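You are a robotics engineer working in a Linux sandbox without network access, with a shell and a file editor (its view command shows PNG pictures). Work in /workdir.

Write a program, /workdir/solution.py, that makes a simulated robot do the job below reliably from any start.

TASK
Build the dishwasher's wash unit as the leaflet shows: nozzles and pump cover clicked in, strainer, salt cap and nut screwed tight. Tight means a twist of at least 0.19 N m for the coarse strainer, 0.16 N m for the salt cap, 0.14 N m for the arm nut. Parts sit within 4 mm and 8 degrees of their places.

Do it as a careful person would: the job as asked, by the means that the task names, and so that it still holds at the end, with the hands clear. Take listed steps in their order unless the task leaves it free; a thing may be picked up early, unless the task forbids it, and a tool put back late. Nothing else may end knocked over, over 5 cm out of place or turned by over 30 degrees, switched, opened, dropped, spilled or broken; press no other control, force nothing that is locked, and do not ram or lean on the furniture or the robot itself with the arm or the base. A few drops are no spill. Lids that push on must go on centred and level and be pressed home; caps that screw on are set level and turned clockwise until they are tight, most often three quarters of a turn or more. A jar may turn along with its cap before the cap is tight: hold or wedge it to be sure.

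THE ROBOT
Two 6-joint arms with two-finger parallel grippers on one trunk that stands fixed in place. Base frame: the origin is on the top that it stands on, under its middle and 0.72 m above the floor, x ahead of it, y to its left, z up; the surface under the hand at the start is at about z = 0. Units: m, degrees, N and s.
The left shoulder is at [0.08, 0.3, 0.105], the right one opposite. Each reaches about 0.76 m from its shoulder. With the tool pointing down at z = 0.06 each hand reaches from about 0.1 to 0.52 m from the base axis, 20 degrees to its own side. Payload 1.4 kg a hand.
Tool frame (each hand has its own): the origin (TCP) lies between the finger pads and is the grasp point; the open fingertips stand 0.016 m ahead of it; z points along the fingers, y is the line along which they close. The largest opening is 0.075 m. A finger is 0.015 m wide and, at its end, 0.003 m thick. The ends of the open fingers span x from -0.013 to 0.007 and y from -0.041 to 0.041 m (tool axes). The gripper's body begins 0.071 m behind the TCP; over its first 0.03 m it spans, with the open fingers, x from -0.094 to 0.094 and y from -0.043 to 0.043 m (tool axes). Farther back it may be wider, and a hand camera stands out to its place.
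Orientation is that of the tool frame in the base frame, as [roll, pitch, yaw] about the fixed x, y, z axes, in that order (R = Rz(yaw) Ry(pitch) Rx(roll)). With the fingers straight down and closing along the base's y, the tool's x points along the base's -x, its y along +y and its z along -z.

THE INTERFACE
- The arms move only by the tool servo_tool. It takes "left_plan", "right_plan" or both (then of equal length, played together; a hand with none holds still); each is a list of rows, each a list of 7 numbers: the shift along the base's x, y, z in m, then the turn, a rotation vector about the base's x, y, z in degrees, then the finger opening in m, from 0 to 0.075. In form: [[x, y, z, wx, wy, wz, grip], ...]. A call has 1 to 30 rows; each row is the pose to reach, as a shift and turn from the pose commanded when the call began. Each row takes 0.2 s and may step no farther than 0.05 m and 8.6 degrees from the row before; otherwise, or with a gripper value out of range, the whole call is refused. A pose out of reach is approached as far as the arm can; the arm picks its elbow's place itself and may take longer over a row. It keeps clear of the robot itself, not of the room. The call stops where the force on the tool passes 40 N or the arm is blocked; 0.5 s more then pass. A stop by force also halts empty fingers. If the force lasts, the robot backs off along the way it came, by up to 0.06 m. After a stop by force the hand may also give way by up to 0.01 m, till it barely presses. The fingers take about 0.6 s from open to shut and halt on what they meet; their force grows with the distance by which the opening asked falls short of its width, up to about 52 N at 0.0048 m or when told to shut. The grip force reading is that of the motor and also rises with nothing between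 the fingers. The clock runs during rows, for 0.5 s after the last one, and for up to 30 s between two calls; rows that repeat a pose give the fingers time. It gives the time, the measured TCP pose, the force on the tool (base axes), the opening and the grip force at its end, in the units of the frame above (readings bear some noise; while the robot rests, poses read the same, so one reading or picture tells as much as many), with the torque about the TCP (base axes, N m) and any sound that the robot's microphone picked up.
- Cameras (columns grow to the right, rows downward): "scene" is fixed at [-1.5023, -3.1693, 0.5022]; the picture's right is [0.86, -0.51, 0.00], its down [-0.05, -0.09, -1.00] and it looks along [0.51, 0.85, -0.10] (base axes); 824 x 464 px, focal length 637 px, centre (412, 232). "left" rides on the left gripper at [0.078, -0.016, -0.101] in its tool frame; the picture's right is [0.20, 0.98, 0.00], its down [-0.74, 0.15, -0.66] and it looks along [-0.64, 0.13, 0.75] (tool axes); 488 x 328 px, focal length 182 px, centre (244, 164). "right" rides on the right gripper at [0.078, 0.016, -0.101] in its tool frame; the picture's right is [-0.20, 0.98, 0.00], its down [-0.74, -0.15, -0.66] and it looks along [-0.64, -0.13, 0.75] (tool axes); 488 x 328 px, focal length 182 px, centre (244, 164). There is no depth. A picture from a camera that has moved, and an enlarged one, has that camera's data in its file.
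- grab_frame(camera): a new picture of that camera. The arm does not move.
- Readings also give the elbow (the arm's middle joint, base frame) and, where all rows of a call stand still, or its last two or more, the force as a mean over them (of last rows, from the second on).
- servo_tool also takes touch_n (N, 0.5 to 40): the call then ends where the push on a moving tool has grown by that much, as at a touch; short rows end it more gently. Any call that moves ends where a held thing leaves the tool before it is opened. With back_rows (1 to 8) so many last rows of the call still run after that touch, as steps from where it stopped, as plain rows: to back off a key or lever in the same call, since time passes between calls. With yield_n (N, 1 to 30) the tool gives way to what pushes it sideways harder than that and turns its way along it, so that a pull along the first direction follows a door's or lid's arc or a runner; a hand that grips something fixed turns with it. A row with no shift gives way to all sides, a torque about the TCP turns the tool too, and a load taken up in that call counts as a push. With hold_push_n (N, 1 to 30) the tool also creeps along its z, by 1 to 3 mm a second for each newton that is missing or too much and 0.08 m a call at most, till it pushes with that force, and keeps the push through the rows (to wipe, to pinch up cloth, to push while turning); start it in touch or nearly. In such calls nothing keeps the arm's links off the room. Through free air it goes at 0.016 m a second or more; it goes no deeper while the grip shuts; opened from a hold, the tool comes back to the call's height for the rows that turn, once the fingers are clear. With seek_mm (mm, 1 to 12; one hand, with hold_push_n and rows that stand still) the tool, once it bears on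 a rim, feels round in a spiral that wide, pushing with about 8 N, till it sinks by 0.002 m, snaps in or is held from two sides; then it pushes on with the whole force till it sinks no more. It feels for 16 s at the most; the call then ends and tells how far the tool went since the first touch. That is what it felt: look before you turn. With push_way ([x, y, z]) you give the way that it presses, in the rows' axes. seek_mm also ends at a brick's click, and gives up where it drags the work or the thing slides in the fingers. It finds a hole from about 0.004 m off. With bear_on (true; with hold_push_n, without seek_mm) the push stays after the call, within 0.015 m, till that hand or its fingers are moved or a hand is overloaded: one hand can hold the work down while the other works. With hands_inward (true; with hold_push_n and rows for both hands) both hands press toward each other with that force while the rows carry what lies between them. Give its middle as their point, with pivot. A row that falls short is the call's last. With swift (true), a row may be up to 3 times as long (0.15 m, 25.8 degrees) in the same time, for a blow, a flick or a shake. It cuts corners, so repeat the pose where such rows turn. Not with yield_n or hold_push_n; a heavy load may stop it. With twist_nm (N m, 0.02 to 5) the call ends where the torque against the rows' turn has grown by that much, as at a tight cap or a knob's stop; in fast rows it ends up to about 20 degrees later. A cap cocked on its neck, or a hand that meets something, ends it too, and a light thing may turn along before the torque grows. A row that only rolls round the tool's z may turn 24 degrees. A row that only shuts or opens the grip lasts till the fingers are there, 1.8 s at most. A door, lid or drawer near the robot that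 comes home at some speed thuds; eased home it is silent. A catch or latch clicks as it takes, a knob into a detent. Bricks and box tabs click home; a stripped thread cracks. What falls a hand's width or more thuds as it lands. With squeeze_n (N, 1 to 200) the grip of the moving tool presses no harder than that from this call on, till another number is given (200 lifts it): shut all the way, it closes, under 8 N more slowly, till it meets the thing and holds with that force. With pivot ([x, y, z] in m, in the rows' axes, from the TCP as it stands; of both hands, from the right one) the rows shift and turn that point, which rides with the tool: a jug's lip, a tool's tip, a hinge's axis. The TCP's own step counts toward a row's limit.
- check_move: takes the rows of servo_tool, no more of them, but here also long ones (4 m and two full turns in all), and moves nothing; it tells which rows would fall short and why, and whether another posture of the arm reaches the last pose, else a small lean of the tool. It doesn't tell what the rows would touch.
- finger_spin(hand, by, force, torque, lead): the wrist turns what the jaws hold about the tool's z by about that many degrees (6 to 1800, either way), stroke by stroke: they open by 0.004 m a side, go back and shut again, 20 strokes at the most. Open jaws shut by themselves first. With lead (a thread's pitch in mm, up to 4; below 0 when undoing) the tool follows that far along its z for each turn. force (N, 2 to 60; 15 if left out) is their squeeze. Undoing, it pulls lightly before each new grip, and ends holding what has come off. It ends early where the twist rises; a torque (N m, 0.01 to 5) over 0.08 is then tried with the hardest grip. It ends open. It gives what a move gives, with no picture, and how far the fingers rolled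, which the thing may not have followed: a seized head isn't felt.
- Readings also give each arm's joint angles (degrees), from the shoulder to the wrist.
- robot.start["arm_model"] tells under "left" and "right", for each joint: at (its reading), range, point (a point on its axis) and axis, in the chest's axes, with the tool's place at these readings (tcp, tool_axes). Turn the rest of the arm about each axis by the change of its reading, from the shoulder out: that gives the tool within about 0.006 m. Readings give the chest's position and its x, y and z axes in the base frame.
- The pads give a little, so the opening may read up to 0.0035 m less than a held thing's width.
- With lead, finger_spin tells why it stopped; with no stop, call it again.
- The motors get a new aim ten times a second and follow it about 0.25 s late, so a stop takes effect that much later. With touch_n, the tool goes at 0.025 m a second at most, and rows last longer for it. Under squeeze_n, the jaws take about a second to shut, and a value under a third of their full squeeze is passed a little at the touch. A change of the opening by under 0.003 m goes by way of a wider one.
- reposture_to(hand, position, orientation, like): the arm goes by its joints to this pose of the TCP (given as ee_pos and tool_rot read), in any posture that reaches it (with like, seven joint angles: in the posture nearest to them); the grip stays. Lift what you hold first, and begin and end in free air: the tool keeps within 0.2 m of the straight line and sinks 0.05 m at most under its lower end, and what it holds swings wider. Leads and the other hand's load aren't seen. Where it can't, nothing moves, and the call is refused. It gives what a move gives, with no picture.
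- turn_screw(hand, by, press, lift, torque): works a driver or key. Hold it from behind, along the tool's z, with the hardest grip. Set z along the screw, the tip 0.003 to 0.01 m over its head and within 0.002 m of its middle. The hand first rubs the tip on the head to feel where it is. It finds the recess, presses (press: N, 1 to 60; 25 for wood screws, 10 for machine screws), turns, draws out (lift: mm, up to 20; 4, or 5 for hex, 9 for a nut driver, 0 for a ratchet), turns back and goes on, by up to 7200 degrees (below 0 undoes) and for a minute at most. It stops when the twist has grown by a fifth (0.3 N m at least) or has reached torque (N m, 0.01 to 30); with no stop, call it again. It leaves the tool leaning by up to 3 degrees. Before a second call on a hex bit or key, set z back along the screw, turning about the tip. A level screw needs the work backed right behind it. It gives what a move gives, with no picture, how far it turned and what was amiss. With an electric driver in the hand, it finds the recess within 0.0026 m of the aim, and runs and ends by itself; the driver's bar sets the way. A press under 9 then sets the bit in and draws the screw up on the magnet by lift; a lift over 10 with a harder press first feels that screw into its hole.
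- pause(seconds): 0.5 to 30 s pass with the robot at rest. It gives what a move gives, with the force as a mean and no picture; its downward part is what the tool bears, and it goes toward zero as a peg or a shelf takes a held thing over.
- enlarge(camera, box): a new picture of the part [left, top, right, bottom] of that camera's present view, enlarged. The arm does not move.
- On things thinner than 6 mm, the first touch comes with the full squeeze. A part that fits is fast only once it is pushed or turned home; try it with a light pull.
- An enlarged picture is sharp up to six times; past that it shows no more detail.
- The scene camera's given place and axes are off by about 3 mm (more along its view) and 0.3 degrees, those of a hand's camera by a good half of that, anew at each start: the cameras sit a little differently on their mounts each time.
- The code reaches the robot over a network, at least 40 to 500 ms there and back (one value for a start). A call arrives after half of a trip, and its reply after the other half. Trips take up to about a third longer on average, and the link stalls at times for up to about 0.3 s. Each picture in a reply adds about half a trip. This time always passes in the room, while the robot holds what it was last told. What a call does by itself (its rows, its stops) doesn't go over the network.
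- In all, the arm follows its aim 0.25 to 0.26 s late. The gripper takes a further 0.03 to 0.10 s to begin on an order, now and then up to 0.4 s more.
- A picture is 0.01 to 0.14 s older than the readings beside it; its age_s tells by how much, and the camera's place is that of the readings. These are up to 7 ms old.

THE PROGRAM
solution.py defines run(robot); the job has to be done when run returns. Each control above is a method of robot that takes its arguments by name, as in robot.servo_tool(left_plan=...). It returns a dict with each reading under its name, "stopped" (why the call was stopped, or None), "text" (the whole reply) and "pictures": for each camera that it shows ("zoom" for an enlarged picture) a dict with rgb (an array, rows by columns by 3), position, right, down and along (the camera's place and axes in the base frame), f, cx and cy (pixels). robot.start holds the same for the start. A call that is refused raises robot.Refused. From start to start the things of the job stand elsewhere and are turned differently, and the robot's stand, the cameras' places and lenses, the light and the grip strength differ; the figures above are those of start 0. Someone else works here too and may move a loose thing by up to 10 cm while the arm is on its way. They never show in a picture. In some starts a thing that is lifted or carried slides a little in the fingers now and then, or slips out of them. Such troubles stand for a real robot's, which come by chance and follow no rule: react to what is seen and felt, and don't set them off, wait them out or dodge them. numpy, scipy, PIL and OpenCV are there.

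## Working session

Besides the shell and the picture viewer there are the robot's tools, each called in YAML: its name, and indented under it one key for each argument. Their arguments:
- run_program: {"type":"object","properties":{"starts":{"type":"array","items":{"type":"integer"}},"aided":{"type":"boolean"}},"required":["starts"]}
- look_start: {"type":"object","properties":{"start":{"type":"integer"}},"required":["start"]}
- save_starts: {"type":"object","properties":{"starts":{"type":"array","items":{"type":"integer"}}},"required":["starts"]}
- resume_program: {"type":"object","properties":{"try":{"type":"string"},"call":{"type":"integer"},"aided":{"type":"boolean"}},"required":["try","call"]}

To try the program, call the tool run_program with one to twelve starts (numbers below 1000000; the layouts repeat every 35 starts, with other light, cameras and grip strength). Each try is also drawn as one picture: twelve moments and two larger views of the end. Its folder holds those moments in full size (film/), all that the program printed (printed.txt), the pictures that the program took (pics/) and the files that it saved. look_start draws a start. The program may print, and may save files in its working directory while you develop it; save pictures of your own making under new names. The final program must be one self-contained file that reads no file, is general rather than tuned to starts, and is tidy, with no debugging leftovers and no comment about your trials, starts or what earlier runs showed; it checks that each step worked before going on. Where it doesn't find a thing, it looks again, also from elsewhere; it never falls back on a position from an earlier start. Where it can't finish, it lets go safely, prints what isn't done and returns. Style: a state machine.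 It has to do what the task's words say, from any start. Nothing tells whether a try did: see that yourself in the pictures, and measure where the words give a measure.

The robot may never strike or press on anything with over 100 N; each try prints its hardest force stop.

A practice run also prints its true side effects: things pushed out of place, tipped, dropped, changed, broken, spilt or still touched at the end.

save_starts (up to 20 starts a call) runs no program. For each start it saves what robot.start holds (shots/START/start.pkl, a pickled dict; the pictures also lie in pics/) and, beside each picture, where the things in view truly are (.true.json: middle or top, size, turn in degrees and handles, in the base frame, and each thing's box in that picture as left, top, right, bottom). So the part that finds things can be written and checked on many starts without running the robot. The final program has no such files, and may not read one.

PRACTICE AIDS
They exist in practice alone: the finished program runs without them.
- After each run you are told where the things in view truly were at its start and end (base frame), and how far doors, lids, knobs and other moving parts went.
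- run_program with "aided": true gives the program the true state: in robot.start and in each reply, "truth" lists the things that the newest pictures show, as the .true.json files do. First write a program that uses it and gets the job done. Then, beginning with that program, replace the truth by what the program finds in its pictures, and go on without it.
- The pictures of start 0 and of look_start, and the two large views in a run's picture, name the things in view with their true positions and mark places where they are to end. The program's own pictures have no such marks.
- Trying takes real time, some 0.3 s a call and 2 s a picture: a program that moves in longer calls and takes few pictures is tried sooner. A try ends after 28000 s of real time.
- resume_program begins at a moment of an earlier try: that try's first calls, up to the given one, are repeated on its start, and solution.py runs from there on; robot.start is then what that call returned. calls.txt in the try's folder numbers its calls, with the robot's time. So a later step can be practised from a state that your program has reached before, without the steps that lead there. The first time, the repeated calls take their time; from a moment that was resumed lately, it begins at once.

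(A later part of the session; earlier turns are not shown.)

```bash
cd /workdir; cat dev/vis0.py; cat dev/arm0.py
```

```text
import numpy as np, cv2
from scipy.spatial.transform import Rotation as Rot
np.set_printoptions(precision=4,suppress=True,linewidth=200)
def rv(v): return Rot.from_rotvec(np.radians(np.asarray(v,float))).as_matrix()
def unrv(R): return np.degrees(Rot.from_matrix(R).as_rotvec())
def pose(p=(0,0,0),R=np.eye(3)):
    T=np.eye(4);T[:3,:3]=R;T[:3,3]=p;return T
def inv(T): return pose(-T[:3,:3].T@T[:3,3],T[:3,:3].T)
def xf(T,P): return np.asarray(P)@T[:3,:3].T+T[:3,3]
def unit(v): return v/np.maximum(np.linalg.norm(v,axis=-1,keepdims=True),1e-12)
def twist(d): return pose(d[:3],Rot.from_rotvec(d[3:6]).as_matrix())
class Lathe:
    """profile in mm, running anticlockwise round the material in the (r,z) plane"""
    def __init__(s,prof,at=(0,0),n=40,skip=()):
        s.p=np.array(prof,float)/1000;s.at=np.array([at[0],at[1],0])/1000;s.n=n;s.skip=skip
    def edges(s,eye):
        e=eye-s.at;P=[];T=[]
        a=np.arange(s.n)*2*np.pi/s.n;c,sn,o=np.cos(a),np.sin(a),np.zeros(s.n)
        for i,(r,z) in enumerate(s.p):
            if r>0 and i not in s.skip:
                P.append(np.c_[r*c,r*sn,z+o]);T.append(np.c_[-sn,c,o])
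        for (r0,z0),(r1,z1) in zip(s.p,s.p[1:]):
            if z1-z0<0.0025: continue
            k=(r1-r0)/(z1-z0);h=np.arccos(np.clip((r0+k*(e[2]-z0))/np.hypot(*e[:2]),-1,1))
            m=int(np.clip((z1-z0)/0.002,3,25));t=(np.arange(m)+.5)/m
            for b in np.arctan2(e[1],e[0])+np.array([h,-h]):
                r=r0+t*(r1-r0)+2e-5
                P.append(np.c_[r*np.cos(b),r*np.sin(b),z0+t*(z1-z0)]);T.append(np.tile(unit(np.array([k*np.cos(b),k*np.sin(b),1])),(m,1)))
        return np.vstack(P)+s.at,np.vstack(T)
    def hides(s,P,eye):
        Q=P-s.at;D=unit(eye-P);hit=np.zeros(len(P),bool);far=np.linalg.norm(eye-P,axis=1)
        with np.errstate(all='ignore'):
          for (r0,z0),(r1,z1) in zip(s.p,s.p[1:]):
            if z0==z1:
                t=(z0-Q[:,2])/D[:,2];r=np.hypot(Q[:,0]+t*D[:,0],Q[:,1]+t*D[:,1])
                hit|=(t>2e-4)&(t<far)&((r-r0)*(r-r1)<0);continue
            k=(r1-r0)/(z1-z0);r=r0+k*(Q[:,2]-z0)
            A=D[:,0]**2+D[:,1]**2-(k*D[:,2])**2;B=Q[:,0]*D[:,0]+Q[:,1]*D[:,1]-r*k*D[:,2];C=Q[:,0]**2+Q[:,1]**2-r*r
            w=np.sqrt(B*B-A*C)
            for t in((-B-w)/A,(-B+w)/A):
                z=Q[:,2]+t*D[:,2];hit|=(t>2e-4)&(t<far)&((z-z0)*(z-z1)<0)
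        return hit
class Slab:
    """convex outline (mm, anticlockwise) between two heights"""
    def __init__(s,outline,z0,z1,per=None,levels=None):
        s.o=np.array(outline,float)/1000;s.z=np.array([z0,z1])/1000
        d=np.roll(s.o,-1,0)-s.o;s.d=d;n=unit(np.c_[d[:,1],-d[:,0]])
        s.N=np.vstack([np.c_[n,0*n[:,0]],[0,0,1],[0,0,-1]]);s.c=np.r_[(n*s.o).sum(1),s.z[1],-s.z[0]]
        s.per=per or [max(1,int(l/0.006)) for l in np.linalg.norm(d,axis=1)];s.levels=s.z if levels is None else np.array(levels)/1000
    def edges(s,eye):
        P=np.vstack([o+np.outer((np.arange(m)+.5)/m,d) for o,d,m in zip(s.o,s.d,s.per)]);T=np.repeat(unit(s.d),s.per,0)
        return np.vstack([np.c_[P,0*P[:,0]+z] for z in s.levels]),np.vstack([np.c_[T,0*P[:,0]]]*len(s.levels))
    def hides(s,P,eye):
        D=eye-P;a=D@s.N.T;b=s.c-1e-5-P@s.N.T
        with np.errstate(all='ignore'):
            t=b/a
        return np.where(a<0,t,0).max(1).clip(0)<np.where(a>=0,t,1).min(1).clip(None,1)
def rrect(a,b,r,n=6):
    return [(sx*(a-r)+r*np.cos(t),sy*(b-r)+r*np.sin(t)) for k,(sx,sy) in enumerate(((1,1),(-1,1),(-1,-1),(1,-1))) for t in np.pi/2*(k+np.linspace(0,1,n))]
def samples(model,eye):
    E=[m.edges(eye) for m in model];return np.vstack([e[0] for e in E]),np.vstack([e[1] for e in E])
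def visible(model,P,eye):
    v=np.ones(len(P),bool)
    for m in model: v[v]=~m.hides(P[v],eye)
    return v
class Pic:
    def __init__(s,c):
        s.rgb=c['rgb'];s.f=c['f'];s.c=np.array([c['cx'],c['cy']])-0.5
        s.T=pose(c['position'],Rot.from_matrix(np.c_[c['right'],c['down'],c['along']]).as_matrix())
        s.im=cv2.GaussianBlur(s.rgb.astype(np.float32),(0,0),0.6);s.free=None
    def px(s,Q): return s.c+s.f*Q[...,:2]/np.maximum(Q[...,2:],1e-3)
    def normals(s,Q,T):
        t=unit(T[:,:2]*Q[:,2:]-Q[:,:2]*T[:,2:]);return np.c_[-t[:,1],t[:,0]]
    def jac(s,Q,n):
        g=np.c_[n,-(n*Q[:,:2]).sum(1)/Q[:,2]]*s.f/Q[:,2:];return g
    def inside(s,Q,m=3):
        u=s.px(Q);h,w=s.rgb.shape[:2];ok=(Q[:,2]>0.02)&(u[:,0]>m)&(u[:,0]<w-m-1)&(u[:,1]>m)&(u[:,1]<h-m-1)
        if s.free is not None: ok[ok]=s.free[u[ok,1].astype(int),u[ok,0].astype(int)]
        return ok
    def profiles(s,u,n,L,step=1.):
        d=np.arange(-L-1,L+2)*step;t=np.c_[n[:,1],-n[:,0]];A=0
        for k in(-1,0,1):
            X=(u[:,None]+d[None,:,None]*n[:,None]+k*t[:,None]).astype(np.float32)
            A=A+cv2.remap(s.im,X[...,0],X[...,1],cv2.INTER_CUBIC,borderMode=cv2.BORDER_REPLICATE)/3
        return np.linalg.norm(A[:,2:]-A[:,:-2],axis=2)/(2*step)
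def draw(pic,model,CT,k=3,col=(0,255,0),im=None):
    eye=inv(CT)[:3,3];P,T=samples(model,eye);Q=xf(CT,P[visible(model,P,eye)]);Q=Q[pic.inside(Q)]
    if im is None: im=cv2.resize(pic.rgb,None,fx=k,fy=k,interpolation=cv2.INTER_CUBIC)
    for u in (pic.px(Q)+.5)*k-.5: cv2.circle(im,(int(u[0]*16),int(u[1]*16)),14,col,-1,cv2.LINE_AA,4)
    return im
from scipy.spatial import ConvexHull
class Hull:
    def __init__(s,V,step=4):
        V=np.array(V,float)/1000;h=ConvexHull(V);s.V=V[h.vertices]
        eq=np.unique(h.equations.round(7),axis=0);s.N=eq[:,:3];s.c=-eq[:,3]
        P=[];T=[];F=[]
        for i,(tri,nb) in enumerate(zip(h.simplices,h.neighbors)):
            for k,j in enumerate(nb):
                n1,n2=h.equations[i,:3],h.equations[j,:3]
                if j>i and n1@n2<0.9999:
                    a,b=V[np.delete(tri,k)];m=max(1,int(np.linalg.norm(b-a)*1000/step))
                    P.append(a+np.outer((np.arange(m)+.5)/m,b-a));T+=[unit(b-a)]*m;F+=[(n1,n2)]*m
        s.P=np.vstack(P);s.T=np.array(T);s.F=np.array(F);s.sharp=(s.F[:,0]*s.F[:,1]).sum(1)<0.8
    def edges(s,eye):
        front=np.einsum('ijk,ik->ij',s.F,eye-s.P)>0;k=(front[:,0]!=front[:,1])|(front[:,0]&s.sharp)
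        return s.P[k],s.T[k]
    hides=Slab.hides
def field(pic,sigma):
    if not hasattr(pic,'fl'):
        gx=cv2.Sobel(pic.im,-1,1,0)/8;gy=cv2.Sobel(pic.im,-1,0,1)/8
        a,b,c=(gx*gx).sum(2),(gx*gy).sum(2),(gy*gy).sum(2);m=a+c+60
        pic.fl={0:np.dstack([(a-c)/m,2*b/m])}
        if pic.free is not None: pic.fl[0][~pic.free]=0
    if sigma not in pic.fl: pic.fl[sigma]=cv2.GaussianBlur(pic.fl[0],(0,0),sigma)
    return pic.fl[sigma]
def seen(pic,model,CT):
    eye=inv(CT)[:3,3];P,T=samples(model,eye);k=pic.inside(xf(CT,P));k[k]=visible(model,P[k],eye)
    P=P[k];Q=xf(CT,P);return P,Q,pic.normals(Q,T[k]@CT[:3,:3].T),k
def search(pic,model,CT,A,sigmas=(4,3,2,1.5,1),K=1500,seed=0):
    """A: 6 x m, prior spread of a twist in the camera frame"""
    rng=np.random.default_rng(seed);P,Q,n,_=seen(pic,model,CT)
    if len(P)<20: return CT,0
    k=rng.permutation(len(P))[:250];Q=Q[k];n=n[k];o=np.c_[n[:,0]**2-n[:,1]**2,2*n[:,0]*n[:,1]]
    m=A.shape[1];Z=rng.normal(size=(2*K,m))
    for sg in sigmas:
        D=Z@A.T;X=Q@Rot.from_rotvec(D[:,3:]).as_matrix().transpose(0,2,1)+D[:,None,:3];u=pic.px(X).astype(np.float32)
        sc=(cv2.remap(field(pic,sg),u[...,0],u[...,1],cv2.INTER_LINEAR)*o).sum(2).mean(1)-0.002*(Z*Z).sum(1)
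        b=np.argsort(-sc)[:40];best=Z[b[0]];top=sc[b[0]];E=Z[b]
        Z=E[rng.integers(0,40,K)];Z=Z+0.6*rng.multivariate_normal(np.zeros(m),np.cov(E.T)+1e-4*np.eye(m),K);Z[0]=best
    return twist(A@best)@CT,top
def match(pic,Q,n,L,step=1.):
    G=pic.profiles(pic.px(Q),n,L+1,step);c=G[:,1:-1];d=np.arange(-L,L+1)
    peak=(c>=G[:,:-2])&(c>=G[:,2:]);sc=peak*c/(c+4)*np.exp(-.5*(d/(0.7*L))**2);j=sc.argmax(1);i=np.arange(len(j))
    a,b,c=G[i,j],G[i,j+1],G[i,j+2];e=(d[j]+.5*(a-c)/np.minimum(a-2*b+c,-1e-6)).clip(-L,L)*step
    return e,np.where(sc[i,j]>0,b*b/(b*b+25),0)
def refine(pic,model,CT,A,Ls=(4,3,2,2,2),CT0=None):
    CT0=CT if CT0 is None else CT0;I=np.linalg.pinv(A@A.T)
    for L in Ls:
        P,Q,n,k=seen(pic,model,CT);e,w=match(pic,Q,n,L);g=pic.jac(Q,n);J=np.c_[g,np.cross(Q,g)]
        D=CT@inv(CT0);x=np.r_[D[:3,3],np.radians(unrv(D[:3,:3]))];d=np.zeros(6)
        for _ in range(4):
            W=w/(1+((e-J@d)/(0.25*L))**2);H=J.T@(J*W[:,None])
            d=np.linalg.solve(H+I,J.T@(W*e)-I@x)
        CT=twist(d)@CT
    r=e-J@d
    return CT,(w*(np.abs(r)<0.7)).mean(),(k,e-J@d,w)
def finger(side,gap):
    f=lambda V:Hull([(x,side*(y+gap*500),z) for x,y,z in V])
    knee=[(9.5,0,-15),(9.5,6.5,-15),(-30,0,-15),(-30,6.5,-15)]
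    return [f([(7.5,0,16),(7.5,2.2,16),(-2.5,0,16),(-2.5,2.2,16)]+knee),f(knee+[(11,24,-55),(11,24,-71),(10,4.5,-71),(-62,3,-71),(-62,24,-71)])]
def hand_mask(pic,CT,gap,grow=2.5):
    m=np.zeros(pic.rgb.shape[:2],np.uint8)
    body=[(x,y,z) for x in(-60,9) for y in(-50,50) for z in(-64,-95)]
    for V in [h.V for s in(1,-1) for h in finger(s,gap)]+[np.array(body)/1000]:
        u=pic.px(xf(CT,V));cv2.fillConvexPoly(m,cv2.convexHull(np.round(u*16).astype(np.int32)),1,8,4)
    return cv2.distanceTransform(1-m,cv2.DIST_L2,3)>grow*pic.f/182+1
def load(run):
    import pickle,glob
    L=pickle.load(open(glob.glob(f'runs/{run}')[0]+'/log.pkl','rb'));out=[];last=None
    for k,r in L:
        if k not in('pic','zoom'):
            if 'left_ee_pos' in r: last=r
            continue
        p=Pic(list(r['pictures'].values())[0]);p.truth=r.get('truth');p.read=last
        p.hand=min(('left','right'),key=lambda h:np.linalg.norm(last[h+'_ee_pos']-p.T[:3,3]));h=p.hand
        p.tool=pose(last[h+'_ee_pos'],Rot.from_euler('xyz',last[h+'_tool_rot'],degrees=True).as_matrix());p.gap=last[h+'_opening']
        p.q=np.array(last[h+'_joint angles'])[[0,1,3,4,5,6]]
        out.append(p)
    return out
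HANDS=('left','right')
AXIS={'left':np.array([0.06,0.3,0.]),'right':np.array([0.06,-0.3,0.])}
MOUNT={'left':pose([.078,-.016,-.1003],rv([-34.35,-27.95,74.70])),'right':pose([.078,.016,-.1003],rv([-29.52,-36.24,96.83]))}
DOWN=np.diag([-1.,1,-1]);UP=np.array([0,0,1.])
LO=np.array([-140,-88,2,-88,-88,-118]);HI=np.array([140,118,175,88,88,118])
def rot(i,deg):
    c,s=np.cos(np.radians(deg)),np.sin(np.radians(deg));R=np.eye(3);j,k=(i+1)%3,(i+2)%3
    R[j,j]=R[k,k]=c;R[k,j]=s;R[j,k]=-s;return R
def chain(q):
    A=rot(2,q[0]);B=A@rot(1,q[1]+q[2]+q[3]-90);C=B@rot(2,q[4])
    p1=A@[0.02,0,0.105];p2=p1+A@rot(1,q[1])@[0,0,0.264];p3=p2+A@rot(1,q[1]+q[2]-90)@[0.245,0,0.06];p4=p3+0.074*B[:,0]
    R=C@rot(0,q[5])@rot(1,90)
    return np.array([p1,p2,p3,p4]),np.array([A[:,1],B[:,2]]),pose(p4+R@[0.044,0,0.1664],R)
def fk(h,q): return pose(AXIS[h])@chain(q)[2]
def ik(h,T):
    R=T[:3,:3];W=T[:3,3]-R@[0.044,0,0.1664]-AXIS[h]-[0,0,.105]
    az=np.degrees(np.arctan2(W[1],W[0]));L=rot(2,-az)@R
    pitch=np.arctan2(-L[2,2],L[0,2]);side=np.degrees(np.arcsin(np.clip(L[1,2],-1,1)))
    r=np.hypot(W[0],W[1])-0.02-0.074*np.cos(pitch);z=W[2]+0.074*np.sin(pitch)
    a,b,d=0.264,np.hypot(0.245,0.06),np.hypot(r,z);c=(a*a+b*b-d*d)/(2*a*b)
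    if abs(c)>1: return None
    q1=90-np.degrees(np.arctan2(z,r)+np.arccos((a*a+d*d-b*b)/(2*a*d)));q2=180-np.degrees(np.arccos(c)-np.arctan2(0.06,0.245))
    pitch=np.degrees(pitch);M=(rot(1,pitch)@rot(2,side)).T@L
    return np.array([az,q1,q2,pitch-q1-q2+90,side,np.degrees(np.arctan2(M[1,0],-M[2,0]))])
def slack(q): return -99 if q is None else min((q-LO).min(),(HI-q).min())
def sag(q):
    p,(ay,az),T=chain(q);c=np.vstack([(p[:-1]+p[1:])/2,p[3]+0.06*T[:3,2]]);m=9.81*np.array([1.4,1.,.5,.9])
    t=lambda j,a,k:m[k:]@((c[k:,0]-p[j,0])*a[1]-(c[k:,1]-p[j,1])*a[0])
    return np.array([0,t(0,ay,0),t(1,ay,1),t(2,ay,2),t(3,az,3),0])
def log6(T): return np.r_[T[:3,3],Rot.from_matrix(T[:3,:3]).as_rotvec()]
MMDEG=np.r_[[1e-3]*3,[np.pi/180]*3]
class Calibration:
    MEAN=np.r_[[0]*6,0,.1,.1,.35,.4,0,[0]*18]
    SD=np.r_[.7,1,1.7,2.3,1.7,1.5, 0,.05,.1,.25,.4,0, [1]*6, 7,4,2,.5,.8,.1, 1.2,1.2,1.2,.12,.12,.12]
    def __init__(s):
        s.x=np.r_[s.MEAN,s.MEAN,0,0,0];s.P=np.diag(np.r_[s.SD,s.SD,1,1,1]**2);s.at={'left':slice(0,30),'right':slice(30,60)}
    def error(s,y,q): return y[:6]+y[6:12]*sag(q)+y[12:18]*(q-[0,10,80,70,0,0])/100
    def stand(s,h,y): return pose(AXIS[h])@twist(y[18:24]*MMDEG)
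    def tool(s,h,q,x=None):
        y=(s.x if x is None else x)[s.at[h]];return s.stand(h,y)@chain(q+s.error(y,q))[2]
    def mount(s,h,x=None): return MOUNT[h]@twist((s.x if x is None else x)[s.at[h]][24:]*MMDEG)
    def camera(s,h,q,x=None): return s.tool(h,q,x)@s.mount(h,x)
    def joints(s,h,T):
        y=s.x[s.at[h]];t=q=ik(h,pose(AXIS[h])@inv(s.stand(h,y))@T)
        for _ in range(0 if t is None else 3): q=t-s.error(y,q)
        return q
    def plate(s,x=None):
        x=s.x if x is None else x;return pose([x[60],x[61],0],rot(2,x[62]))
    def set_plate(s,x,y,yaw,sd=(.01,.01,3)):
        s.x[60:]=x,y,yaw;s.P[60:]=0;s.P[:,60:]=0;s.P[60:,60:]=np.diag(np.square(sd))
    def linear(s,h,f):
        f0=f(s.x);J=np.zeros((len(f0),63))
        for i in [*range(63)[s.at[h]],60,61,62]:
            x=s.x.copy();x[i]+=1e-5;J[:,i]=(f(x)-f0)/1e-5
        return f0,J
    def plate_spread(s,h,q):
        CT=inv(s.camera(h,q))@s.plate();_,J=s.linear(h,lambda x:log6(inv(s.camera(h,q,x))@s.plate(x)@inv(CT)))
        return CT,np.linalg.cholesky(J@s.P@J.T+np.diag((np.r_[[1.]*3,[.25]*3]*MMDEG)**2))
    def update(s,h,f,N):
        x0=s.x.copy()
        for _ in range(2):
            r,J=s.linear(h,f);K=s.P@J.T@np.linalg.inv(J@s.P@J.T+N);s.x=x0-K@(r+J@(x0-s.x))
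        s.P=s.P-K@J@s.P;return r
    def see_plate(s,h,q,CT,C=None):
        N=np.diag((np.r_[[.7]*3,[.17]*3]*MMDEG)**2)
        return s.update(h,lambda x:log6(inv(s.plate(x))@s.camera(h,q,x)@CT),N)
def aim(h,p,tilt=0,yaw=0):
    d=p-AXIS[h];return pose(p,rot(2,np.degrees(np.arctan2(d[1],d[0])))@rot(1,-tilt)@rot(2,yaw)@DOWN)
def cyl(h,az,r,z,tilt,yaw=0):
    s=1 if h=='left' else -1
    return aim(h,AXIS[h]+rot(2,az*s)@[r,0,z],tilt,yaw*s)
```

```bash
cd /workdir; cat dev/dev1.py; cat dev/dev2.py; cat dev/e7.py; cat dev/mk.sh; cat dev/dv.py
```

```text
import pickle
SEAT={'filter':(-82,-40),'pump':(-75,48),'valve':(75,48),'salt':(82,-40)};DECK=22.4
PER=[1]*4+[36]+[1]*4+[24]+[1]*4+[36]+[1]*4+[24]
BODY=[Slab(rrect(134.7,87.7,25,5),0,20,per=PER,levels=[20]),Slab(rrect(130.8,84.2,22.7,5),20,DECK,per=PER,levels=[DECK])]
SEATS={'filter':[Lathe([(31.6,DECK),(31.6,33),(29.6,33),(28.4,31.8),(28.4,DECK)],SEAT['filter'],56,skip=(2,))],
 'pump':[Lathe([(23.8,DECK),(23.8,32.6),(20.5,32.6),(20.5,DECK)],SEAT['pump'],44),Lathe([(2.45,DECK),(2.45,36),(0,37)],SEAT['pump'],8,skip=(1,))],
 'valve':[Lathe([(12,DECK),(12,35.1),(5.5,35.1),(4.3,33.9),(4.3,DECK)],SEAT['valve'],24,skip=(2,))],
 'salt':[Lathe([(22,DECK),(22,35.6),(17,35.6),(17,DECK)],SEAT['salt'],40)],
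 'spindle':[Lathe([(7.9,DECK),(7.9,121.3),(6.2,123),(0,123)],n=16)]}
PLATE=BODY+[m for v in SEATS.values() for m in v]
class Dev:
    def __init__(s,robot):
        s.robot=robot;s.r=robot.start;s.grip={h:min(0.075,s.r[h+'_opening']) for h in HANDS};s.log=[];s.n=0;s.cal=Calibration();s.pics=[]
        s.truth=s.r.get('truth');s.known={t['name']:t for t in s.truth or []}
    def read(s,h): return pose(s.r[h+'_ee_pos'],Rot.from_euler('xyz',s.r[h+'_tool_rot'],degrees=True).as_matrix())
    def q(s,h): return ik(h,s.read(h))
    def tool(s,h): return s.cal.tool(h,s.q(h))
    def note(s,r):
        s.n+=1
        if 'left_ee_pos' in r: s.r=r
        if r.get('truth'): s.truth=r['truth'];s.known.update({t['name']:t for t in s.truth})
        ex=s.extra(r)
        if ex or r['stopped']: print(' #',s.n,r['stopped'],ex)
        return r
    def extra(s,r): return [l for l in r['text'].split('\n') if 'of its own' not in l and not l.startswith(('left_','right_','chest','time_s','left joints allow','right joints allow','taken','head'))]
    def show(s,h,tag=''):
        r=s.r;T=s.tool(h)
        print(s.n,tag,'t=%.1f'%r['time_s'],(T[:3,3]*1000).round(1),'F',r.get(h+'_mean force',r[h+'_wrist_force']),'T',r[h+'_ft_torque'],'o',r[h+'_opening'],r[h+'_finger_force'])
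    def play(s,h,poses,hold=0,**kw):
        poses=list(poses)+[poses[-1]]*hold;ref=s.read(h)
        while poses:
            rows=[[*map(float,T[:3,3]-ref[:3,3]),*map(float,unrv(T[:3,:3]@ref[:3,:3].T)),float(s.grip[h])] for T in poses[:30]]
            r=s.note(s.robot.servo_tool(**{h+'_plan':rows},**kw));ref=poses[:30][-1];poses=poses[30:]
            if r['stopped']: break
        return r
    def jgo(s,h,T,grip=None,hold=0):
        if grip is not None: s.grip[h]=grip
        qa,qb=s.q(h),s.cal.joints(h,T);m=1
        while True:
            P=[fk(h,qa+(qb-qa)*i/m) for i in range(m+1)];D=np.array([np.r_[np.linalg.norm(b[:3,3]-a[:3,3])/.045,np.linalg.norm(unrv(b[:3,:3]@a[:3,:3].T))/8] for a,b in zip(P,P[1:])]).max()
            if D<=1: return s.play(h,P[1:],hold)
            m=max(m+1,int(m*D))
    def line(s,h,T,grip=None,step=.03,turn=7,hold=0,**kw):
        if grip is not None: s.grip[h]=grip
        A=s.tool(h);d=T[:3,3]-A[:3,3];w=unrv(T[:3,:3]@A[:3,:3].T);n=int(max(1,np.ceil(np.linalg.norm(d)/step),np.ceil(np.linalg.norm(w)/turn)))
        return s.play(h,[fk(h,s.cal.joints(h,pose(A[:3,3]+d*t,rv(w*t)@A[:3,:3]))) for t in np.arange(1,n+1)/n],hold,**kw)
    def shift(s,h,d,**kw): return s.line(h,pose(d)@s.tool(h),**kw)
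    def jaws(s,h,g,**kw):
        s.grip[h]=g;return s.play(h,[s.read(h)],**kw)
    def pic(s,h,box=None,tag=''):
        r=s.note(s.robot.grab_frame(camera=h) if box is None else s.robot.enlarge(camera=h,box=[int(b) for b in box]))
        c=list(r['pictures'].values())[0];p=Pic(c)
        if h in HANDS:
            p.q=ik(h,p.T@inv(MOUNT[h]));p.T=s.cal.camera(h,p.q);p.gap=s.r[h+'_opening'];p.tool=s.cal.tool(h,p.q)
            p.free=hand_mask(p,inv(s.cal.mount(h)),p.gap)
        p.hand=h;p.truth=r.get('truth');p.tag=tag;p.n=s.n;s.pics.append(p);return p
    def zoom(s,h,P,size,tag=''):
        C=s.cal.camera(h,s.q(h));Q=xf(inv(C),P);u=[244,164]+182*Q[:2]/Q[2]
        hh=np.clip(size*182/Q[2]*np.linalg.norm(Q)/Q[2],55,328);w=hh*488/328
        x=np.clip(u[0]-w/2,0,488-w);y=np.clip(u[1]-hh/2,0,328-hh)
        return s.pic(h,[x,y,x+w,y+hh],tag)
    def see_plate(s,h,model=None):
        model=model or PLATE;p=s.pic(h);CT,A=s.cal.plate_spread(h,p.q)
        C1,sc=search(p,model,CT,A*1.3);C1,q,_=refine(p,model,C1,A*5,Ls=(3,2,2),CT0=CT)
        e=log6(inv(CT)@C1)/MMDEG;print('plate',h,'%.2f %.2f'%(sc,q),e.round(1))
        if q>.5: s.cal.see_plate(h,p.q,C1)
        p.CT=C1;return p
    def look_pose(s,h,P,dist,elev,rng=None,yaws=(0,),pix=(244,80)):
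        """tool pose that shows P at a pixel"""
        ray=MOUNT[h][:3,:3]@unit(np.array([pix[0]-244,pix[1]-164,182.]));best=None
        for yaw in yaws:
            for tilt in np.arange(-30,80,2.):
                R=aim(h,P,tilt)[:3,:3];R=rot(2,yaw)@R;d=R@ray;T=pose(P-dist*d-R@MOUNT[h][:3,3],R)
                if slack(s.cal.joints(h,T))>3 and T[2,3]>.09:
                    c=abs(np.degrees(np.arcsin(-d[2]))-elev)
                    if best is None or c<best[0]: best=c,T
    def thing(s,name): return s.known[name]
    def layout(s):
        c=s.thing('sump plate')['centre'];T=min(LAY.values(),key=lambda T:np.linalg.norm(np.array(T[0][1])-c))
        return [dict(name=n,centre=np.array(c),yaw=y,tilt=t) for n,c,y,t in T]
    def save(s):
        for p in s.pics:
            p.__dict__.pop('fl',None)
        pickle.dump([{k:v for k,v in p.__dict__.items() if k not in('im',)} for p in s.pics],open('pics.pkl','wb'))
    def calibrate(s,n=4,hands=HANDS):
        t=s.thing('sump plate');s.cal.set_plate(*t['centre'][:2],t['yaw'],(.0004,.0004,.4));P=np.array(t['centre'])*[1,1,.3]
        for h in HANDS: s.jgo(h,cyl(h,0,0.25,0.25,22))
        for h in hands:
            sg=1 if h=='left' else -1
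            for dist,elev,yaw,pix in [(.36,50,0,(244,80)),(.30,70,0,(244,70)),(.31,65,35,(244,70)),(.31,65,-35,(244,70)),(.36,50,40*sg,(200,80))][:n]:
                T=s.look_pose(h,P,dist,elev,yaws=(yaw,),pix=pix)
                if T is not None and T[2,3]>.16: s.jgo(h,T,hold=1);s.see_plate(h)
            s.jgo(h,cyl(h,0,0.25,0.25,22))
def box(a,b): return [(a,b),(-a,b),(-a,-b),(a,-b)]
def tube(R,r,h,c,n=40): return [Lathe([(r,0),(R,0),(R,h),(r+c,h),(r,h-c),(r,0)],n=n,skip=(5,))]
def nozzle(dot): return [Lathe([(0,0),(3.2,0),(3.8,.8),(3.8,7.4),(7.5,7.4),(7.5,18.6),(5,22),(dot,22),(0,22)],n=30,skip=(2,))]
HOLES=(48,86,124,162)
def hole(x,r,n): return Lathe([(r+1,14),(r,13),(r,0)],(x,0),n,skip=(0,2))
class Pierced(Slab):
    def hides(s,P,eye): return Slab.hides(s,P,eye)&(P[:,2]<.0125)
ARMO=[(180,8),(172,14.3),(30,24),(-30,24),(-172,14.3),(-180,8),(-180,-8),(-172,-14.3),(-30,-24),(30,-24),(172,-14.3),(180,-8)]
PARTS={
'check valve':dict(h=29,R=12,w=11.8,tip=16.5,m=[Lathe([(0,0),(3,0),(3.85,1),(3.85,12),(11.9,12),(11.9,15.1),(5.9,15.1),(5.9,28.3),(5.2,29),(0,29)],skip=(2,8))]),
'pump impeller':dict(h=27,R=16.6,w=13,tip=13,m=[Lathe([(0,0),(16.5,0),(16.5,3),(0,3)],skip=(2,)),Lathe([(6.5,11),(6.5,25.8),(5.4,27),(0,27)],skip=(0,))]),
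'mesh sleeve':dict(h=40,R=27.5,w=55,tip=20,m=[Lathe([(24.1,0),(27.4,0),(27.4,5.8),(27.5,33.4),(27.5,39.8),(25.1,39.8),(24.1,38.8),(24.1,0)],n=60,skip=(7,))]),
'arm pillar':dict(h=62,R=13.8,w=27.5,tip=40,m=tube(13.8,8.3,62,1)),
'bearing ring':dict(h=8,R=16.5,w=33,tip=0,m=tube(16.6,8.3,7.9,1)),
'thrust washer':dict(h=4,R=15.5,w=31,tip=-2,m=tube(15.5,8.3,3.6,.7)),
'pump cover':dict(h=34,R=27,w=54,tip=12,m=[Lathe([(0,0),(27,0),(27,31),(24.5,34),(0,34)],n=60)]),
'coarse strainer':dict(h=59,R=29,w=11.5,tip=45,m=[Lathe([(0,0),(22.3,0),(23.6,1.5),(23.6,39),(29,39),(29,43),(0,43)],n=60,skip=(2,)),Slab(box(24.3,5.6),43,58.6,per=[20,5,20,5])]),
'salt cap':dict(h=21,R=26,w=52,tip=3,m=[Lathe([(0,0),(25.85,0),(26,19),(24,21),(0,21)],n=60)]),
'arm nut':dict(h=21,R=16.7,w=33.4,tip=2,m=[Lathe([(0,0),(16.7,0),(16.7,14.1),(15.5,17.8),(7.2,21.3),(0,21.5)],skip=(4,))]),
'spray nozzle':dict(h=22,R=7.5,w=15,tip=9,m=nozzle(1.6)),'drive nozzle':dict(h=22,R=7.5,w=15,tip=9,m=nozzle(2.7)),
'wash arm':dict(h=14,R=24,w=48,tip=-2,m=[Pierced(ARMO,0,14),hole(0,8.3,32)]+[hole(k*x,4.1,16) for x in HOLES for k in(1,-1)])}
def spread(T,sd):
    return np.diag(np.array(sd,float)*MMDEG)
def adj(CT):
    R=CT[:3,:3];t=CT[:3,3];A=np.zeros((6,6));A[:3,:3]=A[3:,3:]=R;A[:3,3:]=np.cross(t,R.T).T;return A
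def fit(pics,model,T0,sd,centre=(0,0,0),coarse=True,Ls=(5,4,3,2,2),seed=0):
    """T0: pose in the frame of the pictures' T; sd about `centre` in its own axes"""
    Cn=pose(centre);A=adj(Cn)@np.diag(np.array(sd,float)*MMDEG);T=T0;sc=0
    if coarse:
        p=pics[0];CT=inv(p.T)@T0;T,sc=search2(p,model,CT@Cn,np.array(sd)*MMDEG,inv(Cn));T=p.T@T@inv(Cn)
    I=np.linalg.inv(A@A.T+1e-14*np.eye(6))*2
    for L in Ls:
        J=[];E=[];W=[]
        for p in pics:
            CT=inv(p.T)@T;P,Q,n,k=seen(p,model,CT)
            if len(P)==0: continue
            e,w=match(p,Q,n,L);go=p.jac(Q,n)@CT[:3,:3];J.append(np.c_[go,np.cross(P,go)]);E.append(e);W.append(w)
        if not J: return T,0
        J=np.vstack(J);e=np.concatenate(E);w=np.concatenate(W);x=log6(inv(T0)@T);d=np.zeros(6)
        for _ in range(4):
            W=w/(1+((e-J@d)/(0.3*L))**2);d=np.linalg.solve(J.T@(J*W[:,None])+I,J.T@(W*e)-I@x)
        T=T@twist(d)
    return T,(w*(np.abs(e-J@d)<1)).mean()
def search2(pic,model,CT,sd,off,K=1200):
    rng=np.random.default_rng(0);P,Q,n,_=seen(pic,model,CT@off)
    if len(P)<12: return CT,0
    k=rng.permutation(len(P))[:200];P=xf(off,P[k]);n=n[k];o=np.c_[n[:,0]**2-n[:,1]**2,2*n[:,0]*n[:,1]]
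    Z=rng.normal(size=(3*K,6));s0=np.clip(max(sd[:3])*pic.f/CT[2,3]/5,1.5,8)
    for sg in np.geomspace(s0,1.2,5).round(1):
        D=Z*sd;X=xf(CT,P@Rot.from_rotvec(D[:,3:]).as_matrix().transpose(0,2,1)+D[:,None,:3]);u=pic.px(X).astype(np.float32)
        sc=(cv2.remap(field(pic,sg),u[...,0],u[...,1],cv2.INTER_LINEAR)*o).sum(2).mean(1)-0.003*(Z*Z).sum(1)
        b=np.argsort(-sc)[:40];best=Z[b[0]];top=sc[b[0]];E=Z[b]
        Z=E[rng.integers(0,40,K)]+0.6*rng.multivariate_normal(np.zeros(6),np.cov(E.T)+1e-4*np.eye(6),K);Z[0]=best
    return CT@twist(best*sd),top
def blank(pic,model,T,grow=3):
    CT=inv(pic.T)@T;m=np.zeros(pic.rgb.shape[:2],np.uint8)
    for k in model:
        u=pic.px(xf(CT,k.edges(inv(CT)[:3,3])[0]));cv2.fillConvexPoly(m,cv2.convexHull(np.round(u*16).astype(np.int32)),1,8,4)
    pic.free=pic.free&(cv2.distanceTransform(1-m,cv2.DIST_L2,3)>grow);pic.__dict__.pop('fl',None)
def upright(R):
    a=R[:,2];ax=np.cross(a,UP);return rv(unit(ax)*np.degrees(np.arctan2(np.linalg.norm(ax),a@UP)))
class Job(Dev):
    def over(s,p,model,T,col=(0,255,0)):
        p.ov=draw(p,model,inv(p.T)@T,k=1,col=col,im=getattr(p,'ov',None))
    def true(s,name,near):
        c=[t for t in s.truth if t['name']==name]
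        if not c: return None
        t=min(c,key=lambda t:np.linalg.norm(t['centre']-near));return (np.array(t['centre'])*1000).round(),t['yaw'],t['tilt']
    def home(s,h):
        T=s.tool(h)
        s.jgo(h,cyl(h,0,.25,.22,15))
    def rise(s,h,z=.15):
        T=s.tool(h)
        for lean in np.arange(0,50,4.):
            d=unit((T[:3,3]-AXIS[h])*[1,1,0]);B=pose([T[0,3],T[1,3],max(z,T[2,3])],rv(np.cross(d,UP)*lean)@T[:3,:3])
            if slack(s.cal.joints(h,B))>2: return B
    def above(s,h,T,z):
        for lean in np.arange(0,50,4.):
            d=unit((T[:3,3]-AXIS[h])*[1,1,0]);B=pose([T[0,3],T[1,3],max(z,T[2,3])],rv(np.cross(d,UP)*lean)@T[:3,:3])
            if slack(s.cal.joints(h,B))>2: return B
    def travel(s,h,T,z=.18,grip=None):
        s.line(h,s.above(h,s.tool(h),z),step=.04);s.jgo(h,s.above(h,T,z),grip=grip);s.line(h,T,step=.04,hold=1)
    def settle(s,h,T,tol=.0006,n=3):
        for k in range(n):
            e=T[:3,3]-s.tool(h)[:3,3]
            if np.linalg.norm(e[:2])<tol: break
            s.line(h,T)
        return (T[:3,3]-s.tool(h)[:3,3])*1000
    def grasp_of(s,name,O,head,lean,x=0):
        """tool pose for part pose O; head: azimuth of the tool's -x"""
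        p=PARTS[name];R=upright(O[:3,:3]).T@rot(2,head)@rot(1,-lean)@DOWN
        c=xf(O,[0,0,(p['tip']+6)/1000]);return pose(c-R@[.001+x,0,.010],R)
    def pick(s,h,name,O,yaw=0,lean=0,squeeze=25,back=.04,head=None,x=0):
        p=PARTS[name];d=O[:3,3]-AXIS[h];az=np.degrees(np.arctan2(d[1],d[0]))+yaw if head is None else head
        G=s.grasp_of(name,O,az,lean,x);s.travel(h,G@pose([0,0,-back]),grip=.075)
        c=np.array([0,0,p['h']/2000]);pic=s.zoom(h,xf(O,c),max(p['h'],2*p['R'])/1000*1.3+.012,'pick '+name)
        O1,q=fit([pic],p['m'],O,(3,3,2,1.5,1.5,3),c);s.over(pic,p['m'],O1);print('pick',name,'q %.2f'%q,(log6(inv(O)@O1)/MMDEG).round(1))
        G=s.grasp_of(name,O1,az,lean,x);s.line(h,G@pose([0,0,-.012]),grip=min(.075,p['w']/1000+.016));s.line(h,G,step=.012);e=s.settle(h,G,.001,1)
        s.jaws(h,0,squeeze_n=squeeze);s.show(h,'shut %s'%e.round(1));s.held=inv(s.tool(h))@O1;s.shift(h,[0,0,.025],step=.013);s.show(h,'lifted')
    def inhand(s,h,name,pic=None,sd=(1.5,1.5,1.5,3,3,2)):
        p=PARTS[name];c=np.array([0,0,(p['tip']+6)/1000]);O=s.tool(h)@s.held
        pic=pic or s.zoom(h,xf(O,[0,0,p['h']/2000]),max(p['h'],2*p['R'])/1000*1.3+.008,'held')
        O1,q=fit([pic],p['m'],pic.tool@s.held,sd,c);s.over(pic,p['m'],O1);H=inv(pic.tool)@O1
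        print('held',name,'q %.2f'%q,'move',((xf(H,c)-xf(s.held,c))*1000).round(1),unrv(H[:3,:3]@s.held[:3,:3].T).round(1),'at',(xf(H,c)*1000).round(1),H[:3,2].round(3));s.held=H
        return pic
    def scene(s):
        return PLATE+s.extra_m if hasattr(s,'extra_m') else PLATE
    def hold_pose(s,h,foot,head):
        """tool pose that puts the held part upright with its foot there"""
        R=s.held[:3,:3].T;x=-R[:,0];R=rot(2,head-np.degrees(np.arctan2(x[1],x[0])))@R
        return pose(foot-R@s.held[:3,3],R)
    def hover(s,h,name,seat,ztop,yaw=0,gap=.012,head=None,z=.19):
        foot=lambda:xf(s.cal.plate(),np.array([*seat,ztop])/1000);d=foot()-AXIS[h];s.head=np.degrees(np.arctan2(d[1],d[0]))+yaw if head is None else head
        s.travel(h,s.hold_pose(h,foot()+[0,0,gap],s.head),z=z);s.inhand(h,name)
        full=s.pic(h,tag='full');zm=s.zoom(h,foot(),.09,'seat');O=full.tool@s.held
        for p in(full,zm): blank(p,PARTS[name]['m'],O)
        T,q=fit([zm,full],s.scene(),s.cal.plate(),(2,2,2,.4,.4,.5),np.array([*seat,ztop])/1000,coarse=False,Ls=(8,6,4,3,2,2));s.over(zm,s.scene(),T)
        s.foot=xf(T,np.array([*seat,ztop])/1000);print('seat q %.2f'%q,((s.foot-foot())*1000).round(1),unrv(T[:3,:3]@s.cal.plate()[:3,:3].T).round(1));s.PT=T
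        if q>.5 and 0: s.cal.see_plate(h,full.q,inv(full.T)@T)
    def at(s,h,dz): return s.hold_pose(h,s.foot+[0,0,dz],s.head)
    def where(s,h,tag=''):
        r=s.r;print(s.n,tag,'t=%.1f'%r['time_s'],'foot',(((s.tool(h)@s.held)[:3,3]-s.foot)*1000).round(1),'F',r.get(h+'_mean force',r[h+'_wrist_force']),'T',r[h+'_ft_torque'],'o',r[h+'_opening'],r[h+'_finger_force'])
    def descend(s,h,depth,extra=.003,step=.004):
        s.line(h,s.at(h,.006));s.line(h,s.at(h,.003));s.where(h,'near');s.settle(h,s.at(h,.002),n=2);s.where(h,'settled')
        s.line(h,s.at(h,-depth-extra),step=step,hold=2);s.where(h,'down to %.1f'%(-depth*1000))
    def release(s,h,name,up=.04):
        s.jaws(h,min(.075,PARTS[name]['w']/1000+.014),hold=2);s.line(h,s.tool(h)@pose([0,0,-up]),step=.02)
        p=s.zoom(h,s.foot,.1,'left '+name);t=s.true(name,s.foot);P=s.thing('sump plate');print('true',t,'foot',(s.foot*1000).round(1),P['centre'],P['yaw'],P['tilt'])
    def part(s,name,k=0):
        t=[t for t in s.layout() if t['name']==name][k];return pose(t['centre']-[0,0,PARTS[name]['h']/2000],rot(2,t['yaw']))
    def dump(s,tag):
        print('STATE',tag,s.n);pickle.dump((s.cal.x,s.cal.P,s.grip,s.n,{k:v for k,v in s.__dict__.items() if k in('held','foot','head','PT')}),open('state_%s.pkl'%tag,'wb'))
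    def restore(s,path):
        s.cal.x,s.cal.P,s.grip,s.n,d=pickle.load(open(path,'rb'));s.__dict__.update(d)
def run(robot):
  d=Job(robot)
  try:
    import os;print(os.getcwd(),os.path.exists('/workdir/dev/e7.py'))
    d.calibrate(4);d.dump('cal');h='left'
    for name,seat,top,depth,lean in(('mesh sleeve','filter',33,10.6,0),('pump impeller','pump',37,14.6,0),('check valve','valve',35.1,12,20)):
        d.pick(h,name,d.part(name),lean=lean);d.inhand(h,name)
        d.hover(h,name,SEAT[seat],top,yaw=0);d.descend(h,depth/1000);d.release(h,name);d.dump(seat)
  finally: d.save()
#!/bin/bash
cd /workdir; (sed '/^def load(run)/,/^    return out/d' dev/vis0.py; cat dev/laytxt.py dev/arm0.py dev/dev1.py dev/dev2.py dev/$1.py) > solution.py
import sys,glob,pickle;sys.path.insert(0,'/workdir/dev')
for f in('vis0','arm0','dev1','dev2'): exec(open(f'/workdir/dev/{f}.py').read())
from mos import mosaic
def loadp(run):
    out=[]
    for d in pickle.load(open(glob.glob(f'/workdir/runs/{run}*')[0]+'/pics.pkl','rb')):
        p=Pic.__new__(Pic);p.__dict__=d;p.im=cv2.GaussianBlur(p.rgb.astype(np.float32),(0,0),0.6);out.append(p)
    return out
if __name__=='__main__':
    P=loadp(sys.argv[1]);idx=eval('list(np.r_[%s])'%sys.argv[4].replace('N',str(len(P))));print(len(P))
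    mosaic([getattr(P[i],'ov',P[i].rgb) if P[i].hand!='scene' else P[i].rgb[::-1,::-1] for i in idx],int(sys.argv[3]),'/workdir/pics/'+sys.argv[2]+'.png',scale=float(sys.argv[5]) if len(sys.argv)>5 else 1,labels=['%d %s'%(i,P[i].tag) for i in idx])
```

```bash
cd /workdir; ls start0 start0/pics pics | head -80; cat dev/e3.py; cat dev/mos.py; cat dev/lay.py | head -50
```

```text
pics:
a.png
b.png
c.png

start0:
pics

start0/pics:
000_left.json
000_left.png
000_right.json
000_right.png
000_scene.json
000_scene.png
VIEWS={'left':[(12,0.25,0.25,22),(12,0.17,0.175,4),(-30,0.17,0.175,4),(-80,0.16,0.175,4),(-70,0.2,0.25,22),(-25,0.25,0.25,22)],
'right':[(30,0.25,0.25,22),(65,0.17,0.175,4),(15,0.17,0.175,4),(-30,0.17,0.175,4),(-80,0.16,0.175,4),(-15,0.25,0.25,22)]}
def run(robot):
    d=Dev(robot)
    cmd={h:d.pose(h) for h in BASE}
    for k in range(6):
        tg={h:cyl(h,*VIEWS[h][k]) for h in BASE}
        n=max(len(jpath(h,cmd[h],tg[h])) for h in BASE)
        plans={h+'_plan':[[*map(float,p-cmd[h][0]),*map(float,unrv(R@cmd[h][1].T)),0.075] for p,R in jpath(h,cmd[h],tg[h],n)] for h in BASE}
        d.note(robot.servo_tool(**plans),'servo');cmd=tg
        ex=[l for l in d.r['text'].split('\n') if not l.startswith(('left_','right_','chest','time_s','left joints allow','right joints allow'))]
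        if ex or d.r['stopped']: print(k,ex)
        for h in BASE: d.pic(h)
    d.save()
import pickle,cv2,numpy as np,sys,glob
# usage: mos.py run out cols idx...   (index among pictures of log)
def pics(run):
    L=pickle.load(open(glob.glob(f'runs/{run}*')[0]+'/log.pkl','rb'))
    return [list(r['pictures'].values())[0] for k,r in L if k in('pic','zoom')]
def mosaic(ims,cols,out,flip=True,scale=1,labels=None):
    ims=[np.ascontiguousarray(i[::-1,::-1,::-1] if flip else i[:,:,::-1]) for i in ims]
    H=max(i.shape[0] for i in ims);W=max(i.shape[1] for i in ims)
    o=[]
    for k,i in enumerate(ims):
        b=np.zeros((H,W,3),np.uint8);b[:i.shape[0],:i.shape[1]]=i
        if scale!=1:b=cv2.resize(b,None,fx=scale,fy=scale,interpolation=cv2.INTER_AREA if scale<1 else cv2.INTER_CUBIC)
        if labels is not None: cv2.putText(b,str(labels[k]),(3,14),0,0.5,(0,255,255),1)
        o.append(b)
    while len(o)%cols:o.append(o[0]*0)
    cv2.imwrite(out,np.vstack([np.hstack(o[i:i+cols]) for i in range(0,len(o),cols)]))
if __name__=='__main__':
    P=pics(sys.argv[1]);idx=eval('list(np.r_[%s])'%sys.argv[4].replace('N',str(len(P))));print(len(P))
    mosaic([P[i]['rgb'] for i in idx],int(sys.argv[3]),'pics/'+sys.argv[2]+'.png',scale=float(sys.argv[5]) if len(sys.argv)>5 else 1,labels=idx)
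import pickle,glob,numpy as np,cv2
LAY={}
for s in range(35):
    f=[g for g in glob.glob(f'runs/*_start{s}/log.pkl') if g[5:8] in('009','010','011')][0]
    L=pickle.load(open(f,'rb'));T={}
    import json
    for t in json.load(open(f'shots/{s}/pics/000_scene.true.json'))['things']+[t for k,r in L for t in r.get('truth',[])]:
        T[(t['name'],)+tuple(np.round(t['centre'],2))]=t
    LAY[s]=list(T.values())
pickle.dump(LAY,open('dev/layouts.pkl','wb'))
need={'check valve':1,'pump impeller':1,'mesh sleeve':1,'arm pillar':1,'bearing ring':1,'thrust washer':1,'pump cover':1,'coarse strainer':1,'salt cap':1,'arm nut':1,'spray nozzle':6,'drive nozzle':2}
B={'L':np.array([.06,.3]),'R':np.array([.06,-.3])}
import collections
st=collections.defaultdict(list)
for s,T in LAY.items():
    miss={n:k-sum(t['name']==n for t in T) for n,k in need.items()}
    miss={n:k for n,k in miss.items() if k}
    P=[t for t in T if t['name']=='sump plate'][0];A=[t for t in T if t['name']=='wash arm'][0]
    r=lambda t,h:np.linalg.norm(np.array(t['centre'][:2])-B[h])
    til=['%s:%d'%(t['name'].split()[-1 if 'nozzle' not in t['name'] else 0],t['tilt']) for t in T if t['tilt']>0 and t['name'] in need]
    print(s,'plate rL %.2f rR %.2f arm rL %.2f rR %.2f'%(r(P,'L'),r(P,'R'),r(A,'L'),r(A,'R')),miss or '',' '.join(til))
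    for t in T:
        if t['name'] in need: st[t['name']].append((min(r(t,'L'),r(t,'R')),t['tilt'],t['foot_top_z'][0]))
for n,v in st.items():
    v=np.array(v);print(n,'r',v[:,0].min().round(2),np.sort(v[:,0])[-4:].round(2))
print({(t['name'],tuple(t['size'])) for T in LAY.values() for t in T if t['name'] not in need})
col={'check valve':(0,0,255),'pump impeller':(0,200,255),'mesh sleeve':(150,150,150),'arm pillar':(0,0,0),'bearing ring':(255,255,255),'thrust washer':(0,160,160),'pump cover':(255,255,255),'coarse strainer':(40,40,40),'salt cap':(0,160,0),'arm nut':(0,0,0),'spray nozzle':(255,0,0),'drive nozzle':(0,100,255)}
ims=[]
for s,T in LAY.items():
    im=np.full((190,384,3),(150,190,220),np.uint8);S=250
    px=lambda p:(int(205-p[1]*S),int(178-p[0]*S))
    for t in sorted(T,key=lambda t:-t['size'][0]*t['size'][1]):
        c=np.array(t['centre'][:2]);a=np.radians(t['yaw']);R=np.array([[np.cos(a),-np.sin(a)],[np.sin(a),np.cos(a)]])
        if t['name'] in col: cv2.circle(im,px(c),max(2,int(t['size'][0]/2*S)),col[t['name']],-1)
        else:
            q=np.array([px(c+R@(np.array(k)*t['size'][:2])/2) for k in((1,1),(1,-1),(-1,-1),(-1,1))])
            cv2.polylines(im,[q],True,(90,90,90),1)
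            if t['name']=='sump plate': cv2.circle(im,px(c+R@[-0.085,-0.045]),6,(0,0,0),1)
    for b in B.values(): cv2.circle(im,px(b),10,(0,0,0),-1);cv2.circle(im,px(b),int(.42*S),(120,120,200),1)
    cv2.putText(im,str(s),(3,185),0,0.6,(0,0,0),2);cv2.rectangle(im,(0,0),(383,189),(0,0,0),1);ims.append(im)
cv2.imwrite('pics/a.png',np.vstack([np.hstack(ims[i:i+5]) for i in range(0,35,5)]))
```

View /workdir/start0/pics/000_scene.png

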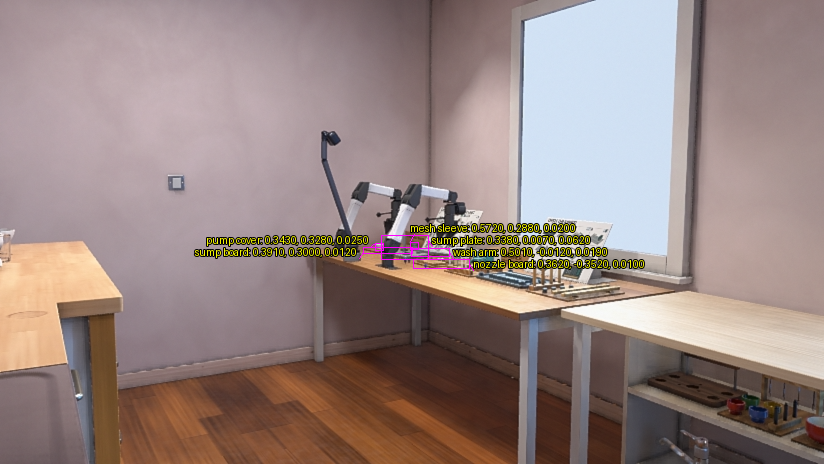

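```bash
cd /workdir; ls runs | tr '\n' ' '; python dev/mos.py 009_start3 a 3 0:12; ls runs/009_start3 2>/dev/null
```

```text
002_start1 004_start0 005_start0 006_start0 007_start0 008_start0 008_start1 008_start15 009_start0 009_start1 009_start10 009_start11 009_start2 009_start3 009_start4 009_start5 009_start6 009_start7 009_start8 009_start9 010_start12 010_start13 010_start14 010_start15 010_start16 010_start17 010_start18 010_start19 010_start20 010_start21 010_start22 010_start23 011_start24 011_start25 011_start26 011_start27 011_start28 011_start29 011_start30 011_start31 011_start32 011_start33 011_start34 012_start0 012_start18 012_start2 013_start0 014_start11 015_start11 016_start11 12
calls.txt
film
film.png
log.pkl
pics
printed.txt
solution.py
```

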